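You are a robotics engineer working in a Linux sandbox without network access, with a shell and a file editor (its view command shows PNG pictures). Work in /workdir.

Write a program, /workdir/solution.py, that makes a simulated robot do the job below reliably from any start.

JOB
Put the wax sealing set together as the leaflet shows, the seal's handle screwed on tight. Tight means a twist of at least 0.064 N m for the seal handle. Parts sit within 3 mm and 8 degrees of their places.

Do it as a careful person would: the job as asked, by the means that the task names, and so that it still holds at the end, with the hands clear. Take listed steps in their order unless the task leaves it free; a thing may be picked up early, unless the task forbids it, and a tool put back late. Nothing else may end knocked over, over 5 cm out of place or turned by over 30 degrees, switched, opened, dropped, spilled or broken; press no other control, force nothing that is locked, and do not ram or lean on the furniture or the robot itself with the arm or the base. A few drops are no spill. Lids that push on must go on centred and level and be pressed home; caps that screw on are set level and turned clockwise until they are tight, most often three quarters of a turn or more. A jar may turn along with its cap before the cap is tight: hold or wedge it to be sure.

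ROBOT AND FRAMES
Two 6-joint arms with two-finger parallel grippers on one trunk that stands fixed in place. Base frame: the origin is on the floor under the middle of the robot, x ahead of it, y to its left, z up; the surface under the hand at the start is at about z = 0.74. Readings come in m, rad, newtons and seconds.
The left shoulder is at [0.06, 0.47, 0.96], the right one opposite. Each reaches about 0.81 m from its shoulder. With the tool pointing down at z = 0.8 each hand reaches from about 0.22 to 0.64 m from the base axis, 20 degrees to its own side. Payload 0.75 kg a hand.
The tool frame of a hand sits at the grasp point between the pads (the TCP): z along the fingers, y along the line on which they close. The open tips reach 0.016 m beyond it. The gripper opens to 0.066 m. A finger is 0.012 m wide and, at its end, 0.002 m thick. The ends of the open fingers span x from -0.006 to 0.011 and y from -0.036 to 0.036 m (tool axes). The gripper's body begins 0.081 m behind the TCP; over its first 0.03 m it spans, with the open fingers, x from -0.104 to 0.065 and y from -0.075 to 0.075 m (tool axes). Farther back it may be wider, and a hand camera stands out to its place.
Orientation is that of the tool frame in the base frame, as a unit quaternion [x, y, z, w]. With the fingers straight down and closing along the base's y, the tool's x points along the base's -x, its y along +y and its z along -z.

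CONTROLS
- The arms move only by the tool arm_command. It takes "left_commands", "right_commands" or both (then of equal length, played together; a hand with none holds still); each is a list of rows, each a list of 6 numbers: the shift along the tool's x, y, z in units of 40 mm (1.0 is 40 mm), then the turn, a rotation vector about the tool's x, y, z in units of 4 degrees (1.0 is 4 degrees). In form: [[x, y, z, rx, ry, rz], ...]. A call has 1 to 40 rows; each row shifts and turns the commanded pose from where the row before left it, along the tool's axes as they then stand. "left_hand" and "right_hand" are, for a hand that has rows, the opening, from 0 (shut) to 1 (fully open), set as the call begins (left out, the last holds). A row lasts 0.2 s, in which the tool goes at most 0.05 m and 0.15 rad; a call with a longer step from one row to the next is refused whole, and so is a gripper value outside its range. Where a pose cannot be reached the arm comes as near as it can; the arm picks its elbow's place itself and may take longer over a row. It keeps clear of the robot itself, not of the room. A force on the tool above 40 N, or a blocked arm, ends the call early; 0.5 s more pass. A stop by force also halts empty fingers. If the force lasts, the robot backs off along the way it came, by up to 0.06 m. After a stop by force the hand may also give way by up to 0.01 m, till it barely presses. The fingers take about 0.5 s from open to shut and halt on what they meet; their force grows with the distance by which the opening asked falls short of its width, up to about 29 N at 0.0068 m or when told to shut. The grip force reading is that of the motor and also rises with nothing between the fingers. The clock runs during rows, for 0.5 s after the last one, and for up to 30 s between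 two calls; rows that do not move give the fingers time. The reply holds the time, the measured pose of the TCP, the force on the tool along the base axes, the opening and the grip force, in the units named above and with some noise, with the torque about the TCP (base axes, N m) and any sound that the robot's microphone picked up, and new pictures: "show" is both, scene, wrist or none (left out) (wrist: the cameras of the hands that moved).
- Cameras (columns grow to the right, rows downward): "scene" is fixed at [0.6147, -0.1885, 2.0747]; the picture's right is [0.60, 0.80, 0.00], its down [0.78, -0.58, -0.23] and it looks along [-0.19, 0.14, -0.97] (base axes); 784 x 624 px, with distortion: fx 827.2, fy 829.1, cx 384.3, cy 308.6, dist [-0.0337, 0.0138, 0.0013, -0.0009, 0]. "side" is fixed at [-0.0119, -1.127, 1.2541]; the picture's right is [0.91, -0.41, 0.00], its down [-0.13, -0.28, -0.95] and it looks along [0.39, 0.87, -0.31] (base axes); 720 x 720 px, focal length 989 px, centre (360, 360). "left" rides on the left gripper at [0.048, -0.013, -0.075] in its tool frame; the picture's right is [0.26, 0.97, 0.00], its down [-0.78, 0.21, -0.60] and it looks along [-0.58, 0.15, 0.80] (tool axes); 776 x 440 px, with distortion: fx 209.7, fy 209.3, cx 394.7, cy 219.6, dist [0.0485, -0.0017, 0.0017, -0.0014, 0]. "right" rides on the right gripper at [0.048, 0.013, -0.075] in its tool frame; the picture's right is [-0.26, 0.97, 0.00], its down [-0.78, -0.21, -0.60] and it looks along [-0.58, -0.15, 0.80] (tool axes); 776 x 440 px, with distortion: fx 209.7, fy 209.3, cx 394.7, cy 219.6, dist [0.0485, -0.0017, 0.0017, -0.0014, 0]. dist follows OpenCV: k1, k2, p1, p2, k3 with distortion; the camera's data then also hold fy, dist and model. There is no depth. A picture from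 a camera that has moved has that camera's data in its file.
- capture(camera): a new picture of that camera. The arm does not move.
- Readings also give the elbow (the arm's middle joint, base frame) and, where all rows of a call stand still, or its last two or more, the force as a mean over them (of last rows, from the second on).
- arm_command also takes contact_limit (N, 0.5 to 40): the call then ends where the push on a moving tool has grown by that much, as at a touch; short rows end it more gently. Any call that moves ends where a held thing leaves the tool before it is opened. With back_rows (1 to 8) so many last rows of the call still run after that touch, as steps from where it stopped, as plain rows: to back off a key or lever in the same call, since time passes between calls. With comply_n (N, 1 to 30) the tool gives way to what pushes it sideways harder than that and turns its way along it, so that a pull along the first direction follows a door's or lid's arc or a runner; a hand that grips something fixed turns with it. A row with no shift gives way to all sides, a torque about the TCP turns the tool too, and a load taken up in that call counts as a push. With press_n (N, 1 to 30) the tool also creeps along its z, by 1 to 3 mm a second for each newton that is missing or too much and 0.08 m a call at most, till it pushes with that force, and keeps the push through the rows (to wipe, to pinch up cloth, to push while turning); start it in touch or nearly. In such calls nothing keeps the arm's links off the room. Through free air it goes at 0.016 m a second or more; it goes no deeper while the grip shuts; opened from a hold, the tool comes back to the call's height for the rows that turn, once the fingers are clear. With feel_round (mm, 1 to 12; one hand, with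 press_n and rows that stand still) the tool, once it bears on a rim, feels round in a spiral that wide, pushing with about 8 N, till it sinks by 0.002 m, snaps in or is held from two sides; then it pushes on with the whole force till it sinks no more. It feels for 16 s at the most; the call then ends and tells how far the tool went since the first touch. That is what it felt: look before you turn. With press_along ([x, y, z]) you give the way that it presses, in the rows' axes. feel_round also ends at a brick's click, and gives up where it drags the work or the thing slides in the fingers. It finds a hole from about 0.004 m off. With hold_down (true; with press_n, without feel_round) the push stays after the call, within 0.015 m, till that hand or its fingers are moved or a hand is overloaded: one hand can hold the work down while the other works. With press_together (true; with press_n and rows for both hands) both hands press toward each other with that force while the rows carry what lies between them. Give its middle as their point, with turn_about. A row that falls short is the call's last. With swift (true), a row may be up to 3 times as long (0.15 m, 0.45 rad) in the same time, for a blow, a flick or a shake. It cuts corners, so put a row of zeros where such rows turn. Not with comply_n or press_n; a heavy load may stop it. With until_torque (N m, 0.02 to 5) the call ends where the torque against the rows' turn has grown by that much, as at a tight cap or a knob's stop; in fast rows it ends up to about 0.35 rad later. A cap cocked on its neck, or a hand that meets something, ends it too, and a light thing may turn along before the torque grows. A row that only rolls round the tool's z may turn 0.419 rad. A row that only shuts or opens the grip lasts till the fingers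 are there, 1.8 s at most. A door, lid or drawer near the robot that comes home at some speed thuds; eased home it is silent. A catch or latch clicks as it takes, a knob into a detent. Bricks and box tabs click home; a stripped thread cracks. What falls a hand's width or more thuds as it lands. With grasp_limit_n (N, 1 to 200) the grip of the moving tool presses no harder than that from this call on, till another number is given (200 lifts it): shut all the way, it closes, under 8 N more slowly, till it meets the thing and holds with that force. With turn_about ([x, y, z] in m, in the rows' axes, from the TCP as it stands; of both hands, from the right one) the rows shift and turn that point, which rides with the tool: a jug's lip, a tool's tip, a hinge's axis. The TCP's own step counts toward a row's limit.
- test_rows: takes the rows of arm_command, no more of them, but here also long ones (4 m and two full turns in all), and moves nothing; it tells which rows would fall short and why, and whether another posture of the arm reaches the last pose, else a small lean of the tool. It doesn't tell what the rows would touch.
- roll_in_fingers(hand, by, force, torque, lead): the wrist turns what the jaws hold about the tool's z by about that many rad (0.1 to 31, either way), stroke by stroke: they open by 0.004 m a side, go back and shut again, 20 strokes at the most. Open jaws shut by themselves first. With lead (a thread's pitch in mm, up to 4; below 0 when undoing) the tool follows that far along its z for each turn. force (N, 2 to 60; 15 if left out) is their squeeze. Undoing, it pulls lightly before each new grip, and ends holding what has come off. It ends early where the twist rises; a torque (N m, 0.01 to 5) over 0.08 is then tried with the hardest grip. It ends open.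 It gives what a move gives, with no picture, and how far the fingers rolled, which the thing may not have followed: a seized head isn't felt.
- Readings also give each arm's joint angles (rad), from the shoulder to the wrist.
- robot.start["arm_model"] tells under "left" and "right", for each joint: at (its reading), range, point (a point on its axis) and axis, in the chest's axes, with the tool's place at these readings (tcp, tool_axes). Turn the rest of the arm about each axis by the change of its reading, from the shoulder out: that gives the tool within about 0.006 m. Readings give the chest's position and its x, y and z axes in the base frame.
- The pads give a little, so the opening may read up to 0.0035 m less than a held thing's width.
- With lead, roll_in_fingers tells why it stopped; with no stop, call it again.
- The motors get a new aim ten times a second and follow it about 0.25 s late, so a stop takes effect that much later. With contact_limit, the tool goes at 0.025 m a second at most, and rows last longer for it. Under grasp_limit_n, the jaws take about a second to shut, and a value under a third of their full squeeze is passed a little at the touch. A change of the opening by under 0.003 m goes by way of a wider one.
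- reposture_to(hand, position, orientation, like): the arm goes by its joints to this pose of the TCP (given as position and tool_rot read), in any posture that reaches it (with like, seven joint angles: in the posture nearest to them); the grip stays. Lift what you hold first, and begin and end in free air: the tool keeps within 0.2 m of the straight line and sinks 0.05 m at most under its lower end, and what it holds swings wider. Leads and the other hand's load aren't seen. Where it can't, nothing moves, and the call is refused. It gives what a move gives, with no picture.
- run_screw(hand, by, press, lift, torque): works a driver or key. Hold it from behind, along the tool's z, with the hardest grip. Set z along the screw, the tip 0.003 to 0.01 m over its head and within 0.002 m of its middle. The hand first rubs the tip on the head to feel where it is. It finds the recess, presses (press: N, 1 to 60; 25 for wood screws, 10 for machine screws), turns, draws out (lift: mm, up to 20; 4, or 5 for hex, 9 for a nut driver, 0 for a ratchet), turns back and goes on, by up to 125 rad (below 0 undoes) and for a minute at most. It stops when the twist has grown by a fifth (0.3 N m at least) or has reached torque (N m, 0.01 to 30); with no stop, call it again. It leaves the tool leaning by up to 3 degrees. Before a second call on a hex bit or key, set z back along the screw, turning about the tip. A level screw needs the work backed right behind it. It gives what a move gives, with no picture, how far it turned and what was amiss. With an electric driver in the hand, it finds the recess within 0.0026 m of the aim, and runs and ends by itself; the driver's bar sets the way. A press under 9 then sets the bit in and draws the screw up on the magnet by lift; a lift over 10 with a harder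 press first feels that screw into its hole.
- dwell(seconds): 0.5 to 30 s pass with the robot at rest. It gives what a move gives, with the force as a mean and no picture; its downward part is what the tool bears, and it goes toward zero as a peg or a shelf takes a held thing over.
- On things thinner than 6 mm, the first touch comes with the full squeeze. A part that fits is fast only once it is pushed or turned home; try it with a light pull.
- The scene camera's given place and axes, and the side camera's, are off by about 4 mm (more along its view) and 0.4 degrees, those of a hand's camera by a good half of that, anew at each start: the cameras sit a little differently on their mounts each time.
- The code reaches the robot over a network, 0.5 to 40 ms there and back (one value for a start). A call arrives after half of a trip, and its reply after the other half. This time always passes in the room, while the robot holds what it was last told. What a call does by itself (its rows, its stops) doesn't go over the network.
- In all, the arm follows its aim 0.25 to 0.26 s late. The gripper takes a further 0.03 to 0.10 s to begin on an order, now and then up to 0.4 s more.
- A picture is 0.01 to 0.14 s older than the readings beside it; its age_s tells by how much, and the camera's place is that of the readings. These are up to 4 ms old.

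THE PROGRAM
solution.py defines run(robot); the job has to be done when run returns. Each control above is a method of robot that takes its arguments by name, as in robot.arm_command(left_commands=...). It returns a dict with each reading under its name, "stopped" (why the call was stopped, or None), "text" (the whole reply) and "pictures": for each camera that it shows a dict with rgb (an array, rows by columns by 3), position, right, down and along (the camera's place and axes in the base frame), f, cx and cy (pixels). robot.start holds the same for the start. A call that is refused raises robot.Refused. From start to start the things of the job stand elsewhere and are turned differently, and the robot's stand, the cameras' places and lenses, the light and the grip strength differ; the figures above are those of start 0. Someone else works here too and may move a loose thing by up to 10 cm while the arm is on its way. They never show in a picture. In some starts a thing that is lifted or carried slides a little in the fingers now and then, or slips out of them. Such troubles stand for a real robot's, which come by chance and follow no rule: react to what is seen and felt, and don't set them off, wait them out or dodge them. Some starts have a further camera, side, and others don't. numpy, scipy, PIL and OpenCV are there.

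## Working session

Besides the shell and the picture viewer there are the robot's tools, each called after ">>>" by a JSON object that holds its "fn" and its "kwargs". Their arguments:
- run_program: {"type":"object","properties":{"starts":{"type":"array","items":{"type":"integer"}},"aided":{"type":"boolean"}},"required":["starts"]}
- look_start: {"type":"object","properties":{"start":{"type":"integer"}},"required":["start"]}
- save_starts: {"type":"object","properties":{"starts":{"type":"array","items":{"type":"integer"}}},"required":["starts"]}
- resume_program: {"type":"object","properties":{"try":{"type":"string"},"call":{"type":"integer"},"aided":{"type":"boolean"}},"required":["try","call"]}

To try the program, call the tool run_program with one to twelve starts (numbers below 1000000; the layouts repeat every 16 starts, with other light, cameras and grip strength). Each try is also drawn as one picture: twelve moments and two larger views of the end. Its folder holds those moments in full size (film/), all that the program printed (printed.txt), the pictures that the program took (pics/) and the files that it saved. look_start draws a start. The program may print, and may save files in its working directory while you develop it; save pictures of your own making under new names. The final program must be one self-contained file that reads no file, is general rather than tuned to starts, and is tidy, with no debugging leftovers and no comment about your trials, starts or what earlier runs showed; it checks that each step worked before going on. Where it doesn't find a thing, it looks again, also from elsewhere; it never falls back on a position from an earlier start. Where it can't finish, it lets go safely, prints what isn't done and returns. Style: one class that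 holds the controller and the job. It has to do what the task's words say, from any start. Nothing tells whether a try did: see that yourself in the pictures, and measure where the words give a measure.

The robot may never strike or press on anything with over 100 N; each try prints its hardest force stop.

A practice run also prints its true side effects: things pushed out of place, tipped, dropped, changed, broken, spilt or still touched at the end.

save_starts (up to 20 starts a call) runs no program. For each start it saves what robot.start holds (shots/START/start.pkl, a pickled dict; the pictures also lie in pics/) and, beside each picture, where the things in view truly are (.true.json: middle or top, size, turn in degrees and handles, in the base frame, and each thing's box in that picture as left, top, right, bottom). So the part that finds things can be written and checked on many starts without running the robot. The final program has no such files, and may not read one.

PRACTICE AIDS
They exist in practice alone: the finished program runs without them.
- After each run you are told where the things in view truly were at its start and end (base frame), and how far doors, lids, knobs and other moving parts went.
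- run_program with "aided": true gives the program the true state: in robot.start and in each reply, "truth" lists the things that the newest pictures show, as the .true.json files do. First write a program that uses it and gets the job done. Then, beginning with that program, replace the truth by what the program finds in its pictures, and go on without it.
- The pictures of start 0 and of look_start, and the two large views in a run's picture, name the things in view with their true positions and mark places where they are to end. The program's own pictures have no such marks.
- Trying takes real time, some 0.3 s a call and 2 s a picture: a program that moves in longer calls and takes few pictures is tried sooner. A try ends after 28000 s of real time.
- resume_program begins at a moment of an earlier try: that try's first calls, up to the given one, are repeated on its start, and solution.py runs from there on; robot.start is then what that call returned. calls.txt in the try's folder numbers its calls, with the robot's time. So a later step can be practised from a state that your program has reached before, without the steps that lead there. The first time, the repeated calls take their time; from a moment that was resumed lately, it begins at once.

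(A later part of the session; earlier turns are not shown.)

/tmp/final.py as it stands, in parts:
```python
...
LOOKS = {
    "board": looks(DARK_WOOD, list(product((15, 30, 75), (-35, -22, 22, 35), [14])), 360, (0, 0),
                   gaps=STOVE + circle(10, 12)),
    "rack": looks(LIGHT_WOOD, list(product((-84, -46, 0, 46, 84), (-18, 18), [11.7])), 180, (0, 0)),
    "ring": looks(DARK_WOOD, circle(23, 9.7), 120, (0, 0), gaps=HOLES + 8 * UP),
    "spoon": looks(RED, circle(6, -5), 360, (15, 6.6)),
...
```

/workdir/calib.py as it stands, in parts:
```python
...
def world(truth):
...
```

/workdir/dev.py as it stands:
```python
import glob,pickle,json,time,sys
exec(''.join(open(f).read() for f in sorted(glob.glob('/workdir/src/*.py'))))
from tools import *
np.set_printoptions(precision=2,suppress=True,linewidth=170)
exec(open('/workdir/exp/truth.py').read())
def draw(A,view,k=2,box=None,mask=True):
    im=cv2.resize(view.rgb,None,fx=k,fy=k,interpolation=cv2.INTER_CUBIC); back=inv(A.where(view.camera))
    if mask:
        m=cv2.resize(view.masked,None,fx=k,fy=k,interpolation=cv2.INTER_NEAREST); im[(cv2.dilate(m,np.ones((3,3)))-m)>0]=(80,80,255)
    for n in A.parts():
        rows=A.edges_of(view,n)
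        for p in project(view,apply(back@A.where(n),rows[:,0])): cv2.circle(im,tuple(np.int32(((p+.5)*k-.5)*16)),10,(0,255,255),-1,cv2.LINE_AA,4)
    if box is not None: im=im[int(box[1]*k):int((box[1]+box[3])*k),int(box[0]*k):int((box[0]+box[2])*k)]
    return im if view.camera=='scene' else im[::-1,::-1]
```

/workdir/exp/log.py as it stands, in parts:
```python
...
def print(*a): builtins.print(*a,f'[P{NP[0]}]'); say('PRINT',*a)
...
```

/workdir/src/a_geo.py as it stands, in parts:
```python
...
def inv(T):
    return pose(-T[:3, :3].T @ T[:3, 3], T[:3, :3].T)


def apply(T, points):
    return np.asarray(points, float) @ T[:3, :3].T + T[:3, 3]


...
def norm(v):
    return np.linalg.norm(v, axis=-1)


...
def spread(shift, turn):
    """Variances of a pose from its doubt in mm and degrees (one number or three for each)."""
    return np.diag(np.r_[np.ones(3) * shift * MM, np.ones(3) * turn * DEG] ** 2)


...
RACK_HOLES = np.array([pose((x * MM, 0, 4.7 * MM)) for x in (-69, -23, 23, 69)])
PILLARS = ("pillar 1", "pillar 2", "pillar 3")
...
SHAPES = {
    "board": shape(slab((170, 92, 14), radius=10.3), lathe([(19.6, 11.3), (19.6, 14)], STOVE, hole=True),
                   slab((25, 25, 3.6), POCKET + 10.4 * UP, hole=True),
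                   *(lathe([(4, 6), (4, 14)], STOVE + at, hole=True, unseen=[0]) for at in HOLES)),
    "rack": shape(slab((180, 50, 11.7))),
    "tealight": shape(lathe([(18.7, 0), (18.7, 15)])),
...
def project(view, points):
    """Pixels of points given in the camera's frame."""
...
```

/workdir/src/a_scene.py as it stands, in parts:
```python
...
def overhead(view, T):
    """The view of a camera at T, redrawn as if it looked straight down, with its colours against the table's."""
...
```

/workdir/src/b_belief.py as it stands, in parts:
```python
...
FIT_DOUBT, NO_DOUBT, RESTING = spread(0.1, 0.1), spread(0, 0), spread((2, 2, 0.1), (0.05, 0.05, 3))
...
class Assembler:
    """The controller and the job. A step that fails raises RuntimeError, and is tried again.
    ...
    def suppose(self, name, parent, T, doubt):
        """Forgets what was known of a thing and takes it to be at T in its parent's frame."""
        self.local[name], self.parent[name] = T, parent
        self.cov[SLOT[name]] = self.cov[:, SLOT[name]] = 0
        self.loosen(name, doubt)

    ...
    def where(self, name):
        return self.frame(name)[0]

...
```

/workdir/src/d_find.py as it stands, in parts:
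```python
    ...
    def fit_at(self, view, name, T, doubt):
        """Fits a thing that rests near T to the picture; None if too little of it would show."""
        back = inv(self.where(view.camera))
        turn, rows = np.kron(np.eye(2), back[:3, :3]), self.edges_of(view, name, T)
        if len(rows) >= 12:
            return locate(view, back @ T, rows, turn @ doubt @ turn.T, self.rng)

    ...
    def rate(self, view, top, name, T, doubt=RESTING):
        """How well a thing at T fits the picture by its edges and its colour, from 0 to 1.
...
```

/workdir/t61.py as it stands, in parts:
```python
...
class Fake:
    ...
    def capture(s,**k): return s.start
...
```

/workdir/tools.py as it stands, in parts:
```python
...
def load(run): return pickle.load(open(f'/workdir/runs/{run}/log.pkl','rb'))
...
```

View /workdir/v/x.png

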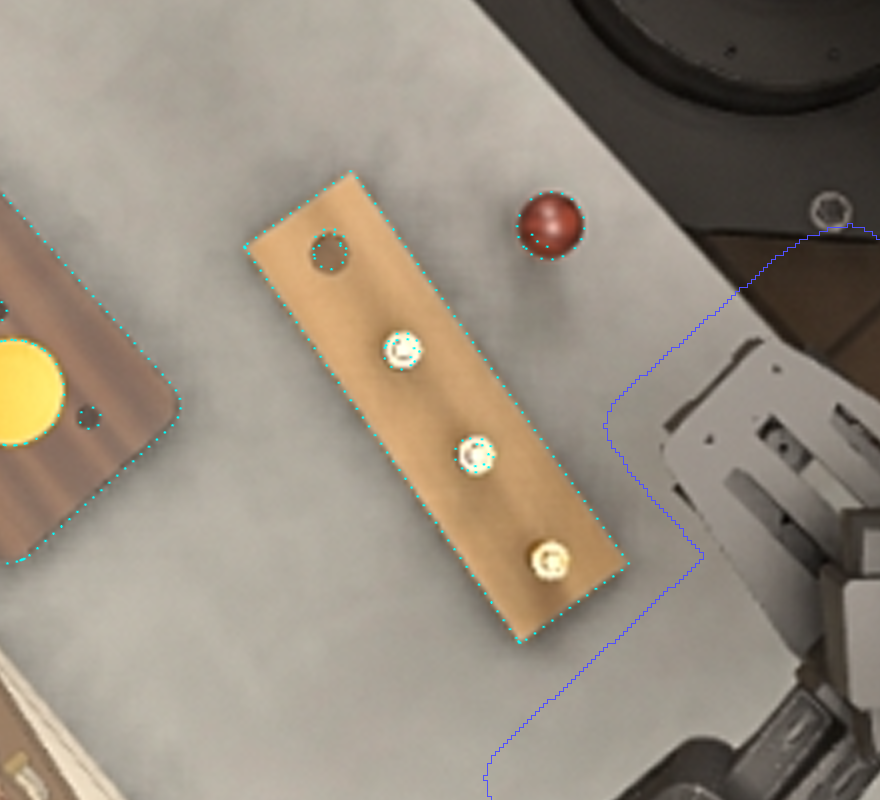

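```bash
cd /workdir && export OMP_NUM_THREADS=1 OPENBLAS_NUM_THREADS=1 && cat > t68.py <<'E'
from t61 import *
out=[]
for s in list(range(36))+list(range(1000,1100)):
    st=pickle.load(open(f'shots/{s}/start.pkl','rb')); A=Assembler(Fake(st)); v=A.capture('scene'); top=overhead(v,A.where('scene'))
    W=world(json.load(open(f'shots/{s}/pics/000_scene.true.json'))['things'])
    if 'rack' not in W or 'pillar 3' not in W: continue
    T=W['rack']; px=np.clip(np.rint(project(v,apply(inv(v.given)@T,SHAPES['rack'].skin))).astype(int),0,[783,623])
    if (v.masked[px[:,1],px[:,0]]>0).mean()>0.02: continue
    fit=A.fit_at(v,'rack',T,spread((7,7,.1),(.05,.05,1))); A.suppose('rack',None,A.where('scene')@fit.pose,RESTING); A.lost.discard('rack')
    r=[]
    for h in RACK_HOLES:
        full=min(norm((T@h)[:2,3]-W[p][:2,3]) for p in PILLARS)<.02; U=A.where('rack')@h
        f=A.fit_at(v,'pillar 1',U,RESTING); px=np.rint(project(top,apply(inv(top.given)@A.where('scene')@f.pose,LOOKS['pillar 1'].patches))).astype(int) if f else None
        r.append((full,A.rate(v,top,'pillar 1',U),f.share if f else -1,top.colours[px[:,1],px[:,0]].mean(0) if f else 0))
    lo=min((x for x in r if x[0]),key=lambda x:x[1]); e=[x for x in r if not x[0]][0]
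    out.append((lo[1]-e[1],s,lo,e))
out.sort(key=lambda o:o[0]); print(len(out))
for o in out[:12]: print('%.2f'%o[0],o[1],'full %.2f share %.2f'%o[2][1:3],o[2][3],'empty %.2f share %.2f'%o[3][1:3],o[3][3])
E
python t68.py
```

```text
73
0.10 1031 full 0.31 share 0.68 [ 0.08 -0.12  0.15] empty 0.21 share 0.65 [ 0.16 -0.19 -0.27]
0.10 1012 full 0.32 share 0.67 [ 0.01 -0.16  0.3 ] empty 0.22 share 0.78 [ 0.18 -0.19 -0.36]
0.11 1022 full 0.36 share 0.69 [-0.01 -0.07  0.36] empty 0.26 share 0.75 [ 0.17 -0.2  -0.27]
0.14 24 full 0.31 share 0.59 [ 0.04 -0.25  0.26] empty 0.17 share 0.62 [ 0.19 -0.2  -0.31]
0.15 1086 full 0.32 share 0.62 [ 0.03 -0.07  0.31] empty 0.17 share 0.58 [ 0.18 -0.21 -0.33]
0.18 1073 full 0.45 share 0.83 [ 0.07 -0.07  0.15] empty 0.27 share 0.75 [ 0.16 -0.2  -0.25]
0.23 1068 full 0.40 share 0.68 [ 0.   -0.09  0.32] empty 0.17 share 0.72 [ 0.19 -0.21 -0.4 ]
0.24 1042 full 0.43 share 0.79 [ 0.07 -0.11  0.17] empty 0.19 share 0.60 [ 0.17 -0.19 -0.23]
0.26 1005 full 0.38 share 0.65 [-0.01 -0.06  0.36] empty 0.12 share 0.56 [ 0.18 -0.19 -0.32]
0.27 15 full 0.40 share 0.78 [ 0.09 -0.19  0.13] empty 0.13 share 0.57 [ 0.2  -0.24 -0.33]
0.28 1002 full 0.41 share 0.86 [ 0.33 -0.82 -0.69] empty 0.13 share 0.61 [ 0.18 -0.19 -0.37]
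0.30 1081 full 0.47 share 0.88 [ 0.13 -0.27 -0.05] empty 0.18 share 0.60 [ 0.17 -0.2  -0.3 ]
```

```bash
cd /workdir && cat src/*.py > solution.py && python -m py_compile solution.py && awk 'length>122' solution.py | wc -l && cp solution.py old/solution_045.py && cp -r src old/src_045
```

```text
0
```

>>> {"fn": "run_program", "kwargs": {"starts": [1012,1024,1064,1086,1031,306], "aided": false}}

```text
start 1012: the program ran to its end; ended at 821 s after 623 calls; force stops 0; side effects: none; picture: runs/050_start1012/film.png
truly, at the start (base frame, m): sealing set board middle [0.535, -0.053, 0.747], turned -90.0 degrees; tealight middle [0.525, 0.273, 0.747], turned -83.0 degrees; stove pillar middle [0.426, 0.162, 0.773], turned -96.0 degrees; stove pillar middle [0.42, 0.116, 0.773], turned -96.0 degrees; stove pillar middle [0.415, 0.07, 0.773], turned -96.0 degrees; stove ring middle [0.466, -0.229, 0.745], turned -19.0 degrees; melting spoon middle [0.352, -0.168, 0.748], turned -90.0 degrees; square seal head middle [0.554, -0.259, 0.75], turned 141.0 degrees; seal handle middle [0.345, 0.072, 0.773], turned 11.0 degrees; pillar rack middle [0.418, 0.093, 0.746], turned -96.0 degrees; letter-m type block middle [0.426, 0.33, 0.752], turned -87.0 degrees; letter-u type block middle [0.511, 0.335, 0.752], turned -94.0 degrees; letter-t type block middle [0.411, 0.41, 0.752], turned -85.0 degrees; letter-w type block middle [0.376, 0.483, 0.752], turned -86.0 degrees; type holder middle [0.516, 0.505, 0.753], turned -90.0 degrees; locking wedge middle [0.361, 0.55, 0.75], turned -10.0 degrees
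truly, at the end (base frame, m): sealing set board middle [0.534, -0.05, 0.747], turned -91.0 degrees; tealight middle [0.536, -0.015, 0.759], turned -43.0 degrees; stove pillar middle [0.521, 0.013, 0.775], turned -77.0 degrees; stove pillar middle [0.52, -0.04, 0.775], turned -104.0 degrees; stove pillar middle [0.567, -0.015, 0.775], turned -106.0 degrees; stove ring middle [0.536, -0.014, 0.801], turned 29.0 degrees; melting spoon middle [0.512, -0.046, 0.805], turned -126.0 degrees; square seal head middle [0.533, -0.104, 0.761], turned 176.0 degrees; seal handle middle [0.533, -0.104, 0.797], turned -18.0 degrees; maple washi roll middle [0.306, -0.454, 0.755], turned -90.0 degrees; spotted washi roll middle [0.306, -0.527, 0.747], turned -90.0 degrees; letter-w type block middle [0.376, 0.483, 0.752], turned -86.0 degrees; locking wedge middle [0.361, 0.55, 0.75], turned -10.0 degrees; daisy washi roll middle [0.379, -0.454, 0.747], turned -90.0 degrees; maple washi roll middle [0.379, -0.527, 0.747], turned -90.0 degrees; letter-t type block middle [0.411, 0.41, 0.752], turned -85.0 degrees
The set is together and the handle is tight.

start 1024: the program ran to its end; ended at 940 s after 763 calls; force stops 0; side effects: none; picture: runs/050_start1024/film.png
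truly, at the start (base frame, m): sealing set board middle [0.515, 0.005, 0.747], turned -78.0 degrees; tealight middle [0.521, 0.21, 0.747], turned 20.0 degrees; stove pillar middle [0.377, 0.136, 0.773], turned -79.0 degrees; stove pillar middle [0.386, 0.091, 0.773], turned -79.0 degrees; stove pillar middle [0.395, 0.046, 0.773], turned -79.0 degrees; stove ring middle [0.514, -0.255, 0.745], turned 140.0 degrees; melting spoon middle [0.347, -0.108, 0.748], turned -88.0 degrees; square seal head middle [0.457, -0.146, 0.75], turned -77.0 degrees; seal handle middle [0.512, -0.135, 0.773], turned -162.0 degrees; pillar rack middle [0.39, 0.068, 0.746], turned -79.0 degrees; letter-m type block middle [0.426, 0.33, 0.752], turned -87.0 degrees; letter-u type block middle [0.511, 0.335, 0.752], turned -94.0 degrees; letter-t type block middle [0.411, 0.41, 0.752], turned -85.0 degrees; letter-w type block middle [0.376, 0.483, 0.752], turned -86.0 degrees
truly, at the end (base frame, m): sealing set board middle [0.515, 0.004, 0.747], turned -80.0 degrees; tealight middle [0.509, 0.039, 0.759], turned 5.0 degrees; stove pillar middle [0.539, 0.046, 0.775], turned -63.0 degrees; stove pillar middle [0.499, 0.011, 0.775], turned -82.0 degrees; stove pillar middle [0.489, 0.063, 0.775], turned -80.0 degrees; stove ring middle [0.509, 0.04, 0.801], turned 161.0 degrees; melting spoon middle [0.492, 0.004, 0.805], turned -114.0 degrees; square seal head middle [0.525, -0.049, 0.761], turned -83.0 degrees; seal handle middle [0.525, -0.049, 0.797], turned -159.0 degrees; maple washi roll middle [0.306, -0.454, 0.755], turned -90.0 degrees; spotted washi roll middle [0.306, -0.527, 0.747], turned -90.0 degrees; letter-w type block middle [0.376, 0.483, 0.752], turned -86.0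 degrees; locking wedge middle [0.361, 0.55, 0.75], turned -10.0 degrees; daisy washi roll middle [0.379, -0.454, 0.747], turned -90.0 degrees; maple washi roll middle [0.379, -0.527, 0.747], turned -90.0 degrees; letter-t type block middle [0.411, 0.41, 0.752], turned -85.0 degrees
Step failed: the ring does not reach its place as it is held
The set is together and the handle is tight.

start 1064: the program ran to its end; ended at 897 s after 680 calls; force stops 0; side effects: none; picture: runs/050_start1064/film.png
truly, at the start (base frame, m): sealing set board middle [0.49, -0.105, 0.747], turned -106.0 degrees; tealight middle [0.484, 0.145, 0.747], turned 52.0 degrees; stove pillar middle [0.347, 0.055, 0.773], turned -83.0 degrees; stove pillar middle [0.352, 0.009, 0.773], turned -83.0 degrees; stove pillar middle [0.358, -0.036, 0.773], turned -83.0 degrees; stove ring middle [0.481, -0.27, 0.745], turned 0.0 degrees; melting spoon middle [0.377, -0.219, 0.748], turned -98.0 degrees; square seal head middle [0.4, 0.122, 0.75], turned -52.0 degrees; seal handle middle [0.546, 0.116, 0.773], turned 60.0 degrees; pillar rack middle [0.355, -0.013, 0.746], turned -83.0 degrees; letter-m type block middle [0.426, 0.28, 0.752], turned -87.0 degrees; sealing set leaflet middle [0.69, -0.091, 0.873], turned -93.0 degrees; letter-u type block middle [0.511, 0.285, 0.752], turned -94.0 degrees
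truly, at the end (base frame, m): sealing set board middle [0.492, -0.105, 0.747], turned -106.0 degrees; tealight middle [0.503, -0.071, 0.759], turned -40.0 degrees; stove pillar middle [0.495, -0.041, 0.775], turned -106.0 degrees; stove pillar middle [0.532, -0.079, 0.775], turned -106.0 degrees; stove pillar middle [0.48, -0.092, 0.775], turned -91.0 degrees; stove ring middle [0.502, -0.071, 0.801], turned 14.0 degrees; melting spoon middle [0.47, -0.097, 0.805], turned -141.0 degrees; square seal head middle [0.477, -0.157, 0.761], turned -19.0 degrees; seal handle middle [0.477, -0.157, 0.797], turned 25.0 degrees; maple washi roll middle [0.306, -0.504, 0.755], turned -90.0 degrees; locking wedge middle [0.361, 0.5, 0.75], turned -10.0 degrees; letter-w type block middle [0.376, 0.433, 0.752], turned -86.0 degrees; spotted washi roll middle [0.306, -0.577, 0.747], turned -90.0 degrees; daisy washi roll middle [0.379, -0.504, 0.747], turned -90.0 degrees; letter-v type block middle [0.431, 0.495, 0.752], turned -95.0 degrees; letter-t type block middle [0.411, 0.36, 0.752], turned -85.0 degrees
The set is together and the handle is tight.

start 1086: the program ran to its end; ended at 812 s after 635 calls; force stops 0; side effects: none; picture: runs/050_start1086/film.png
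truly, at the start (base frame, m): sealing set board middle [0.568, -0.005, 0.747], turned -94.0 degrees; tealight middle [0.593, 0.194, 0.747], turned -37.0 degrees; stove pillar middle [0.449, 0.151, 0.773], turned -88.0 degrees; stove pillar middle [0.451, 0.105, 0.773], turned -88.0 degrees; stove pillar middle [0.452, 0.059, 0.773], turned -88.0 degrees; stove ring middle [0.552, -0.214, 0.745], turned 89.0 degrees; melting spoon middle [0.448, -0.135, 0.748], turned -73.0 degrees; square seal head middle [0.371, -0.073, 0.75], turned -51.0 degrees; seal handle middle [0.4, 0.248, 0.773], turned 70.0 degrees; letter-m type block middle [0.476, 0.33, 0.752], turned -87.0 degrees; letter-t type block middle [0.461, 0.41, 0.752], turned -85.0 degrees; letter-u type block middle [0.561, 0.335, 0.752], turned -94.0 degrees; letter-w type block middle [0.426, 0.483, 0.752], turned -86.0 degrees; pillar rack middle [0.451, 0.082, 0.746], turned -88.0 degrees; type holder middle [0.566, 0.505, 0.753], turned -90.0 degrees; letter-v type block middle [0.481, 0.545, 0.752], turned -95.0 degrees
truly, at the end (base frame, m): sealing set board middle [0.568, -0.005, 0.747], turned -95.0 degrees; tealight middle [0.571, 0.031, 0.759], turned -34.0 degrees; stove pillar middle [0.559, 0.059, 0.775], turned -80.0 degrees; stove pillar middle [0.603, 0.028, 0.775], turned -20.0 degrees; stove pillar middle [0.554, 0.006, 0.775], turned -96.0 degrees; stove ring middle [0.572, 0.031, 0.801], turned 24.0 degrees; melting spoon middle [0.547, 0.002, 0.805], turned -130.0 degrees; square seal head middle [0.564, -0.058, 0.761], turned -6.0 degrees; seal handle middle [0.564, -0.058, 0.799], turned 70.0 degrees; maple washi roll middle [0.356, -0.454, 0.755], turned -90.0 degrees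; spotted washi roll middle [0.356, -0.527, 0.747], turned -90.0 degrees; letter-w type block middle [0.426, 0.483, 0.752], turned -86.0 degrees; locking wedge middle [0.411, 0.55, 0.75], turned -10.0 degrees; daisy washi roll middle [0.429, -0.454, 0.747], turned -90.0 degrees; striped washi roll middle [0.356, -0.6, 0.747], turned -90.0 degrees; maple washi roll middle [0.429, -0.527, 0.747], turned -90.0 degrees
Step failed: not where it should be: tealight
The set is together and the handle is tight.

start 1031: the program ran to its end; ended at 994 s after 499 calls; force stops 0; side effects: none; picture: runs/050_start1031/film.png
truly, at the start (base frame, m): sealing set board middle [0.52, 0.003, 0.747], turned -90.0 degrees; tealight middle [0.489, 0.216, 0.747], turned 53.0 degrees; stove pillar middle [0.403, 0.176, 0.773], turned -92.0 degrees; stove pillar middle [0.401, 0.13, 0.773], turned -92.0 degrees; stove pillar middle [0.399, 0.084, 0.773], turned -92.0 degrees; stove ring middle [0.491, -0.225, 0.745], turned -129.0 degrees; melting spoon middle [0.351, -0.201, 0.748], turned -96.0 degrees; square seal head middle [0.367, -0.07, 0.75], turned 110.0 degrees; seal handle middle [0.425, 0.275, 0.773], turned -82.0 degrees; pillar rack middle [0.4, 0.107, 0.746], turned -92.0 degrees; sealing set leaflet middle [0.685, -0.053, 0.873], turned -88.0 degrees; letter-m type block middle [0.426, 0.33, 0.752], turned -87.0 degrees; letter-t type block middle [0.411, 0.41, 0.752], turned -85.0 degrees; letter-u type block middle [0.511, 0.335, 0.752], turned -94.0 degrees; maple washi roll middle [0.306, -0.454, 0.755], turned -90.0 degrees
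truly, at the end (base frame, m): sealing set board middle [0.521, 0.001, 0.747], turned -90.0 degrees; tealight middle [0.521, 0.036, 0.759], turned -18.0 degrees; stove pillar middle [0.506, 0.063, 0.775], turned -101.0 degrees; stove pillar middle [0.552, 0.036, 0.775], turned -123.0 degrees; stove pillar middle [0.506, 0.01, 0.775], turned -79.0 degrees; stove ring middle [0.521, 0.036, 0.801], turned 150.0 degrees; melting spoon middle [0.387, -0.263, 0.75], turned -122.0 degrees; square seal head middle [0.367, -0.07, 0.75], turned 110.0 degrees; seal handle middle [0.425, 0.275, 0.773], turned -82.0 degrees; maple washi roll middle [0.306, -0.454, 0.755], turned -90.0 degrees; spotted washi roll middle [0.306, -0.527, 0.747], turned -90.0 degrees; daisy washi roll middle [0.379, -0.454, 0.747], turned -90.0 degrees; letter-w type block middle [0.376, 0.483, 0.752], turned -86.0 degrees; locking wedge middle [0.361, 0.55, 0.75], turned -10.0 degrees; maple washi roll middle [0.379, -0.527, 0.747], turned -90.0 degrees; striped washi roll middle [0.306, -0.6, 0.747], turned -90.0 degrees
Step failed: stopped in row 5 (right hand): the held thing left the tool; the commanded pose is now the measured one
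Step failed: not where it should be: spoon
Step failed: cannot find: spoon
Step failed: cannot find: spoon
Step failed: cannot find: spoon
Step failed: cannot find: spoon
Not done: spoon, head, handle, tightening the handle

start 306: the program ran to its end; ended at 928 s after 708 calls; force stops 0; side effects: none; picture: runs/050_start306/film.png
truly, at the start (base frame, m): sealing set board middle [0.509, -0.031, 0.747], turned -87.0 degrees; tealight middle [0.523, 0.11, 0.747], turned 34.0 degrees; stove pillar middle [0.341, 0.156, 0.773], turned -90.0 degrees; stove pillar middle [0.342, 0.11, 0.773], turned -90.0 degrees; stove pillar middle [0.342, 0.064, 0.773], turned -90.0 degrees; stove ring middle [0.524, -0.198, 0.745], turned -144.0 degrees; melting spoon middle [0.382, -0.176, 0.748], turned -110.0 degrees; square seal head middle [0.384, -0.067, 0.75], turned -164.0 degrees; seal handle middle [0.483, 0.187, 0.773], turned 101.0 degrees; pillar rack middle [0.342, 0.087, 0.746], turned -90.0 degrees; letter-m type block middle [0.426, 0.33, 0.752], turned -87.0 degrees; letter-u type block middle [0.511, 0.335, 0.752], turned -94.0 degrees; letter-t type block middle [0.411, 0.41, 0.752], turned -85.0 degrees; letter-w type block middle [0.376, 0.483, 0.752], turned -86.0 degrees; type holder middle [0.516, 0.505, 0.753], turned -90.0 degrees; locking wedge middle [0.361, 0.55, 0.75], turned -10.0 degrees
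truly, at the end (base frame, m): sealing set board middle [0.509, -0.03, 0.747], turned -87.0 degrees; tealight middle [0.508, 0.005, 0.759], turned -18.0 degrees; stove pillar middle [0.491, 0.032, 0.775], turned -88.0 degrees; stove pillar middle [0.493, -0.022, 0.775], turned -102.0 degrees; stove pillar middle [0.539, 0.007, 0.775], turned -40.0 degrees; stove ring middle [0.508, 0.006, 0.801], turned -87.0 degrees; melting spoon middle [0.487, -0.028, 0.805], turned -122.0 degrees; square seal head middle [0.511, -0.084, 0.761], turned -90.0 degrees; seal handle middle [0.511, -0.084, 0.797], turned 72.0 degrees; maple washi roll middle [0.306, -0.454, 0.755], turned -90.0 degrees; spotted washi roll middle [0.306, -0.527, 0.747], turned -90.0 degrees; letter-w type block middle [0.376, 0.483, 0.752], turned -86.0 degrees; daisy washi roll middle [0.379, -0.454, 0.747], turned -90.0 degrees; locking wedge middle [0.361, 0.55, 0.75], turned -10.0 degrees; maple washi roll middle [0.379, -0.527, 0.747], turned -90.0 degrees; striped washi roll middle [0.306, -0.6, 0.747], turned -90.0 degrees
The set is together and the handle is tight.
```

View /workdir/runs/050_start1031/film.png

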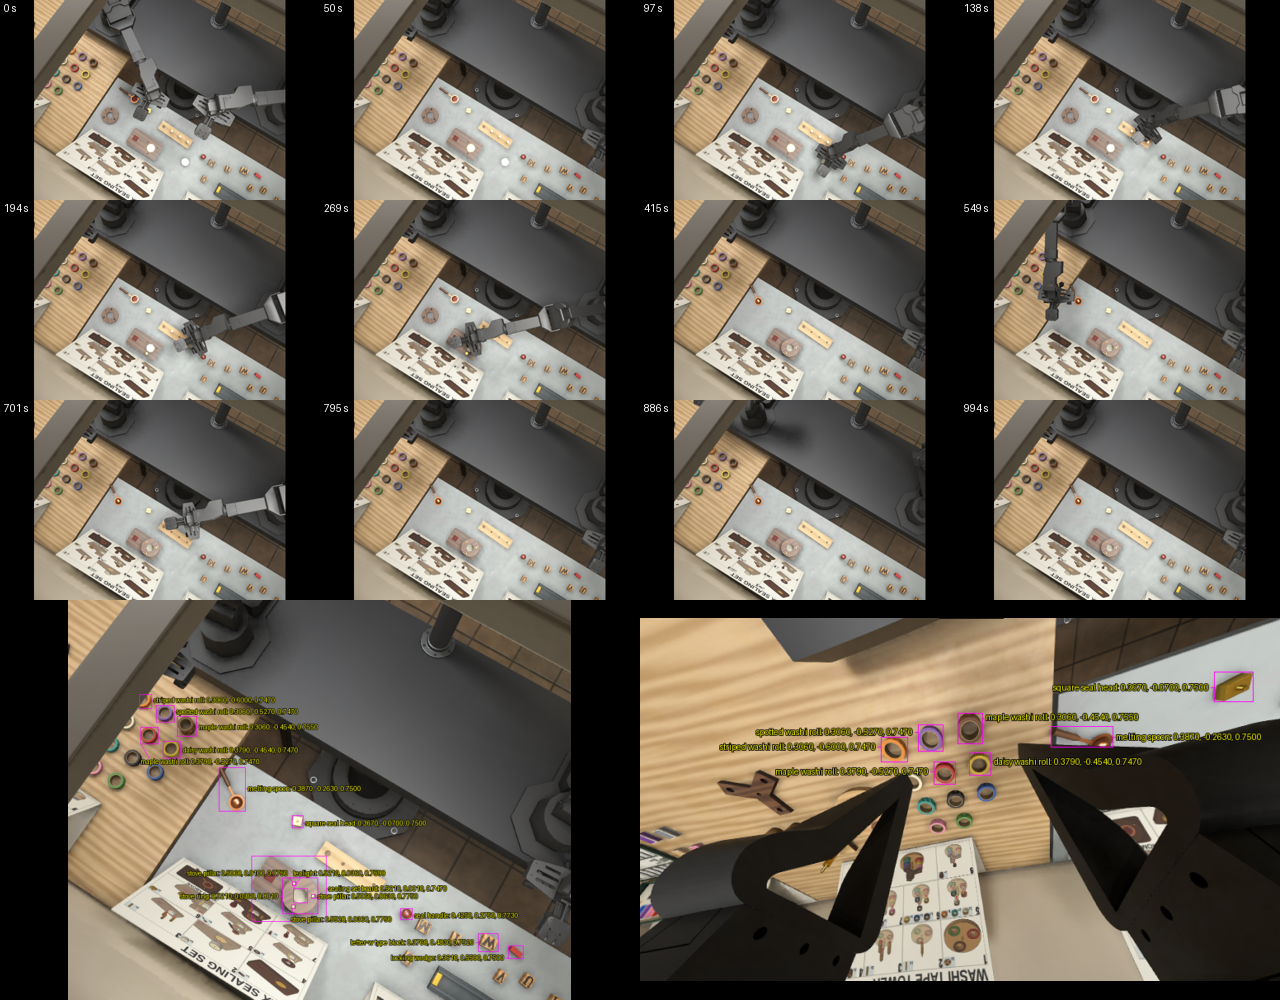

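```bash
cd /workdir && ls runs/050_start1086 runs/050_start1086/film; ls runs/050_start1086/pics | tail -24; tail -75 runs/050_start1086/calls.txt | cut -c1-200; ls runs/050_start1031/pics | grep png | tr '\n' ' '; cat exp/log.py; ls exp
```

```text
runs/050_start1086:
calls.txt
film
film.png
pics
printed.txt
solution.py

runs/050_start1086/film:
00_0s.png
01_36s.png
02_89s.png
03_114s.png
04_143s.png
05_201s.png
06_260s.png
07_366s.png
08_452s.png
09_558s.png
10_763s.png
11_812s.png
535_right.json
535_right.png
540_right.json
540_right.png
544_right.json
544_right.png
558_right.json
558_right.png
573_right.json
573_right.png
590_right.json
590_right.png
607_right.json
607_right.png
623_right.json
623_right.png
640_right.json
640_right.png
653_right.json
653_right.png
671_right.json
671_right.png
679_left.json
679_left.png
561 700.2 s arm_command
562 701.2 s dwell
563 701.2 s capture
564 703.1 s arm_command
565 704.3 s arm_command
566 705.5 s arm_command
567 706.6 s arm_command
568 707.7 s arm_command
569 709.0 s arm_command
570 710.3 s arm_command
571 711.4 s arm_command
572 712.5 s arm_command
573 713.7 s arm_command
574 714.9 s arm_command
575 715.6 s arm_command
576 717.2 s arm_command
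577 721.7 s arm_command
578 722.7 s dwell
579 722.7 s capture
580 724.6 s arm_command
581 725.7 s arm_command
582 727.0 s arm_command
583 728.2 s arm_command
584 729.4 s arm_command
585 730.5 s arm_command
586 731.7 s arm_command
587 732.9 s arm_command
588 734.0 s arm_command
589 735.1 s arm_command
590 736.4 s arm_command
591 737.1 s arm_command
592 738.6 s arm_command
593 743.2 s arm_command
594 744.2 s dwell
595 744.2 s capture
596 746.1 s arm_command
597 747.3 s arm_command
598 748.4 s arm_command
599 749.5 s arm_command
600 750.8 s arm_command
601 751.5 s arm_command
602 752.2 s arm_command
603 753.3 s arm_command
604 754.1 s arm_command
605 755.6 s arm_command
606 757.7 s arm_command
607 758.8 s dwell
608 758.8 s capture
609 759.8 s arm_command
610 760.5 s arm_command
611 761.2 s arm_command
612 761.9 s arm_command
613 763.5 s arm_command
614 764.2 s arm_command
615 764.9 s arm_command
616 765.6 s arm_command
617 766.4 s arm_command
618 767.1 s arm_command
619 768.0 s arm_command
620 768.9 s arm_command
621 769.6 s arm_command
622 771.1 s arm_command
623 773.5 s arm_command
624 774.5 s dwell
625 774.5 s capture
626 776.7 s arm_command
627 777.9 s arm_command
628 786.4 s arm_command
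629 787.5 s arm_command
630 796.1 s arm_command
631 799.4 s arm_command
632 800.4 s dwell
633 800.5 s capture
634 809.3 s arm_command
635 812.3 s arm_command
000_left.png 000_right.png 000_scene.png 000_side.png 006_scene.png 011_left.png 015_left.png 022_right.png 026_right.png 033_left.png 036_left.png 040_left.png 053_left.png 060_left.png 063_left.png 067_left.png 075_left.png 081_left.png 086_left.png 089_left.png 092_left.png 098_left.png 104_left.png 107_left.png 112_left.png 122_left.png 126_left.png 129_left.png 140_left.png 155_left.png 160_left.png 164_left.png 167_left.png 170_left.png 178_left.png 183_left.png 187_left.png 194_left.png 209_left.png 214_left.png 219_left.png 222_left.png 225_left.png 237_left.png 242_left.png 245_left.png 249_left.png 258_left.png 263_left.png 272_right.png 275_right.png 278_right.png 283_right.png 289_right.png 292_right.png 296_right.png 309_right.png 315_right.png 320_right.png 323_right.png 327_right.png 332_right.png 343_right.png 349_left.png 353_scene.png 356_right.png 359_right.png 365_right.png 370_left.png 375_scene.png 381_scene.png 387_left.png 391_left.png 397_right.png 401_right.png 405_left.png 408_left.png 413_right.png 416_right.png 419_scene.png 425_scene.png 431_left.png 434_left.png 441_right.png 444_right.png 448_left.png 452_left.png 456_right.png 459_right.png 462_scene.png 468_scene.png 474_left.png 477_left.png 484_right.png 487_right.png 491_left.png 494_left.png 499_right.png 502_right.png 505_scene.png 511_scene.png 517_left.png 520_left.png 527_right.png 530_right.png 534_left.png 537_left.png 541_right.png 545_right.png 

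# ---- development logging
import pickle,functools,time,copy,traceback,builtins
np.set_printoptions(precision=1,suppress=True,linewidth=200)
LOG=open('log.txt','w'); DEPTH=[0]; NP=[0]; CALLS=[0]; REC=[]; NOTES=[]; T0=time.time(); SIM=[0]
def say(*a): builtins.print(' '*DEPTH[0]+' '.join(map(str,a)),file=LOG,flush=True)
def print(*a): builtins.print(*a,f'[P{NP[0]}]'); say('PRINT',*a)
def mmdeg(g): return np.array(g)*([1e3]*3+[57.3]*3)
def short(a):
    if isinstance(a,np.ndarray) and a.shape==(4,4): return str(a[:3,3]*1e3)+f'/{np.degrees(yaw_of(a)):.0f}/{np.degrees(tilt_of(a)):.0f}'
    if isinstance(a,np.ndarray): return str(a*1e3) if a.size<7 else f'..{len(a)}'
    if isinstance(a,float): return f'{a:.4g}'
    if isinstance(a,dict): return ' '.join(f'{k}={short(v)}' for k,v in a.items())
    if isinstance(a,SimpleNamespace): return '..' if hasattr(a,'rgb') else short(vars(a))
    if isinstance(a,(list,tuple)): return '..' if len(a)>3 else ','.join(map(short,a))
    return str(a)
def traced(name):
    f=getattr(Assembler,name)
    def g(s,*a,**k):
        say(f'>{name}',*map(short,a),short(k),f'#{CALLS[0]} t{SIM[0]:.0f}/{time.time()-T0:.0f}'); DEPTH[0]+=1
        try: r=f(s,*a,**k)
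        finally: DEPTH[0]-=1
        if r is not None: say(f'<{name}',short(r))
        return r
    setattr(Assembler,name,g)
def overlay(A,view,k=2):
    im=cv2.resize(view.rgb,None,fx=k,fy=k,interpolation=cv2.INTER_CUBIC); back=inv(A.where(view.camera))
    for n in A.parts():
        for p in project(view,apply(back@A.where(n),A.edges_of(view,n)[::2,0])): cv2.circle(im,tuple(np.int32(((p+.5)*k-.5)*16)),12,(0,255,255),-1,cv2.LINE_AA,4)
    return im if view.camera=='scene' else im[::-1,::-1]
class Spy:
    def __init__(s,r): s.r=r; s.start=r.start; s.truth=None; s.Refused=r.Refused
    def __getattr__(s,n):
        def f(**k):
            rep=getattr(s.r,n)(**k); CALLS[0]+=1; SIM[0]=rep.get('time',SIM[0])
            if rep.get('truth'): s.truth=rep['truth']
            if rep.get('stopped'): say('STOPPED',rep['stopped'])
            for l in rep['text'].split('\n'):
                if l.strip() and not l.startswith(('time','left_','right_','chest','truth','left joints allow','right joints allow')) and n!='capture': say('TEXT',l[:300])
            return rep
        return f
_take_in=Assembler.take_in; _measure=Assembler.measure; _accept=Assembler.accept; _send=Assembler.send; _creep=Assembler.creep; _spot=Assembler.spot; _follow=Assembler.follow; _plan=Assembler.plan; _init=Assembler.__init__; _finish=Assembler.finish
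def tag(name): return name[:3]+(name[-1] if name[-1].isdigit() else "")
def measure(s,view,name,rows,extra=NO_DOUBT):
    r=_measure(s,view,name,rows,extra); NOTES.append((f'{tag(name)}/{len(rows)}:' if extra is NO_DOUBT else '+')+f'{r.share*100:.0f}'); return r
def accept(s,view,name,fit):
    d=gap(s.relative(name,view.camera)[0],fit.pose); _accept(s,view,name,fit)
    if norm(d[:3])>2.5*MM or fit.extra.any(): NOTES.append(f'({norm(d[:3])*1e3:.0f}mm{"W" if fit.extra.any() else ""})')
def state_of(s):
    state={k:copy.deepcopy(v) for k,v in vars(s).items() if k not in('robot','view','reply')}; state['reply']={k:v for k,v in s.reply.items() if k!='pictures'}; return state
def brief(T): return f'{T[:3,3]*1e3} ax{np.degrees(T[:2,2])} yaw{np.degrees(yaw_of(T)):.1f}'
def take_in(s,view,needed=()):
    NP[0]+=1
    pickle.dump((state_of(s),{**{k:(cv2.imencode('.png',v)[1] if k in('rgb','masked') else v) for k,v in vars(view).items() if k not in('tones','maps')},'needed':needed,'truth':s.robot.truth}),open(f'p{NP[0]:03d}.pkl','wb'))
    r=_take_in(s,view,needed)
    say(f'P{NP[0]} #{CALLS[0]}',' '.join(NOTES).replace(' +','+').replace(' (','(')); NOTES.clear()
    h=view.camera.split()[0]; n=s.held(h) if h in SIDES else None
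    if n: say('  held',n,brief(s.local[n]),'on board',brief(inv(s.where('board'))@s.where(n)),'w',s.width(h))
    for n in needed:
        if s.parent[n]=='board': say('  ',n,'on board',brief(s.local[n]),f'board {brief(s.where("board"))}' if n=='handle' else '')
    return r
def send(s,hand,aims,*a,**k):
    try: return _send(s,hand,aims,*a,**k)
    finally: REC.append((CALLS[0],hand,s.aim[hand].copy(),s.joints[hand].copy(),{k:v for k,v in s.reply.items() if k.startswith(hand)}))
def creep(s,hand,miss,point,*a,**k):
    p=apply(s.where(hand),point); r=_creep(s,hand,miss,point,*a,**k); R=s.reply
    say('c',miss[:3]*1e3,'went',(apply(s.where(hand),point)-p)*1e3,'F',np.array(R[hand+'_contact_force'])); return r
def follow(s,hand,path,still=0,push=0.,**k):
    _follow(s,hand,path,still,push,**k)
    if push:
        R=s.reply; T=forward(hand,s.joints[hand])[0]
        say('s',mmdeg(gap(T@pose(PAD),forward(hand,path[-1])[0]@pose(PAD))),'Fz',R[hand+'_contact_force'][2],'Tz %.0f'%(np.array(R[hand+'_ft_torque'])@T[:3,2]*1e3),'w',R[hand+'_grip_width'])
def spot(s,view,top,name):
    r=_spot(s,view,top,name); say('spot',name,r and (s.parent[name],brief(s.where(name)))); return r
def plan(s,name,start,ends):
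    r=_plan(s,name,start,ends)
    if DEPTH[0]<2: say('plan',name,short(r))
    return r
def init(s,robot): _init(s,Spy(robot))
def finish(s):
    _finish(s); pickle.dump(REC,open('log.pkl','wb')); pickle.dump(state_of(s),open('end.pkl','wb')); say('END',SIM[0],time.time()-T0)
Assembler.measure=measure; Assembler.accept=accept; Assembler.take_in=take_in; Assembler.send=send; Assembler.creep=creep; Assembler.spot=spot; Assembler.follow=follow; Assembler.plan=plan; Assembler.__init__=init; Assembler.finish=finish
for n in 'take put sink settle screw plan_stopover plan_strokes survey fit stroke anchor recover align inspect set_down travel'.split(): traced(n)
_advance=Assembler.advance
def advance(s):
    if SIM[0]>CAP: s.finish(); raise SystemExit('time cap')
    if s.doubted: say('doubted',sorted(s.doubted))
    _advance(s)
Assembler.advance=advance
_run=run; CAP=1700
def run(robot):
    try: _run(robot)
    except SystemExit: print('CAP')
drop.py
drop2.py
e1.py
e10.py
e11.py
e2.py
e3.py
e4.py
e5.py
e6.py
e7.py
e8.py
e9.py
e_jit.py
lib0.py
lib1.py
log.py
tip.py
truth.py
tumble.py
tumble2.py
```

```bash
cd /workdir && python - <<'E'
import cv2,numpy as np
d='runs/050_start1031/pics/'
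ims=[cv2.imread(d+f)[::-1,::-1] for f in ('332_right.png','343_right.png','356_right.png','359_right.png','365_right.png','397_right.png')]
cv2.imwrite('v/x.png',np.vstack([np.hstack(ims[i:i+2]) for i in (0,2,4)]))
d='runs/050_start1086/pics/'
import glob
fs=sorted(glob.glob(d+'*.png'))[-12:]; print(fs)
ims=[cv2.resize(cv2.imread(f)[::-1,::-1][130:350,270:490],None,fx=2,fy=2,interpolation=cv2.INTER_CUBIC) for f in fs]
cv2.imwrite('v/y.png',np.vstack([np.hstack(ims[i:i+4]) for i in (0,4,8)]))
E
sed -n 300,330p runs/050_start1031/calls.txt
```

```text
['runs/050_start1086/pics/535_right.png', 'runs/050_start1086/pics/540_right.png', 'runs/050_start1086/pics/544_right.png', 'runs/050_start1086/pics/558_right.png', 'runs/050_start1086/pics/573_right.png', 'runs/050_start1086/pics/590_right.png', 'runs/050_start1086/pics/607_right.png', 'runs/050_start1086/pics/623_right.png', 'runs/050_start1086/pics/640_right.png', 'runs/050_start1086/pics/653_right.png', 'runs/050_start1086/pics/671_right.png', 'runs/050_start1086/pics/679_left.png']
300 369.7 s arm_command
301 370.4 s reposture_to
302 371.9 s arm_command
303 373.4 s arm_command
304 374.8 s arm_command
305 375.5 s arm_command
306 379.2 s arm_command
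307 380.2 s dwell
308 380.3 s capture
309 388.7 s arm_command
310 397.3 s arm_command
311 399.8 s arm_command
312 400.8 s dwell
313 400.8 s capture
314 411.6 s arm_command
315 413.8 s arm_command
316 414.8 s dwell
317 414.8 s capture
318 423.5 s arm_command
319 424.5 s dwell
320 424.5 s capture
321 426.2 s arm_command
322 427.2 s dwell
323 427.2 s capture
324 429.0 s arm_command
325 431.6 s arm_command
326 435.7 s arm_command
327 436.7 s dwell
328 436.7 s capture
329 445.0 s arm_command
330 453.6 s arm_command
```

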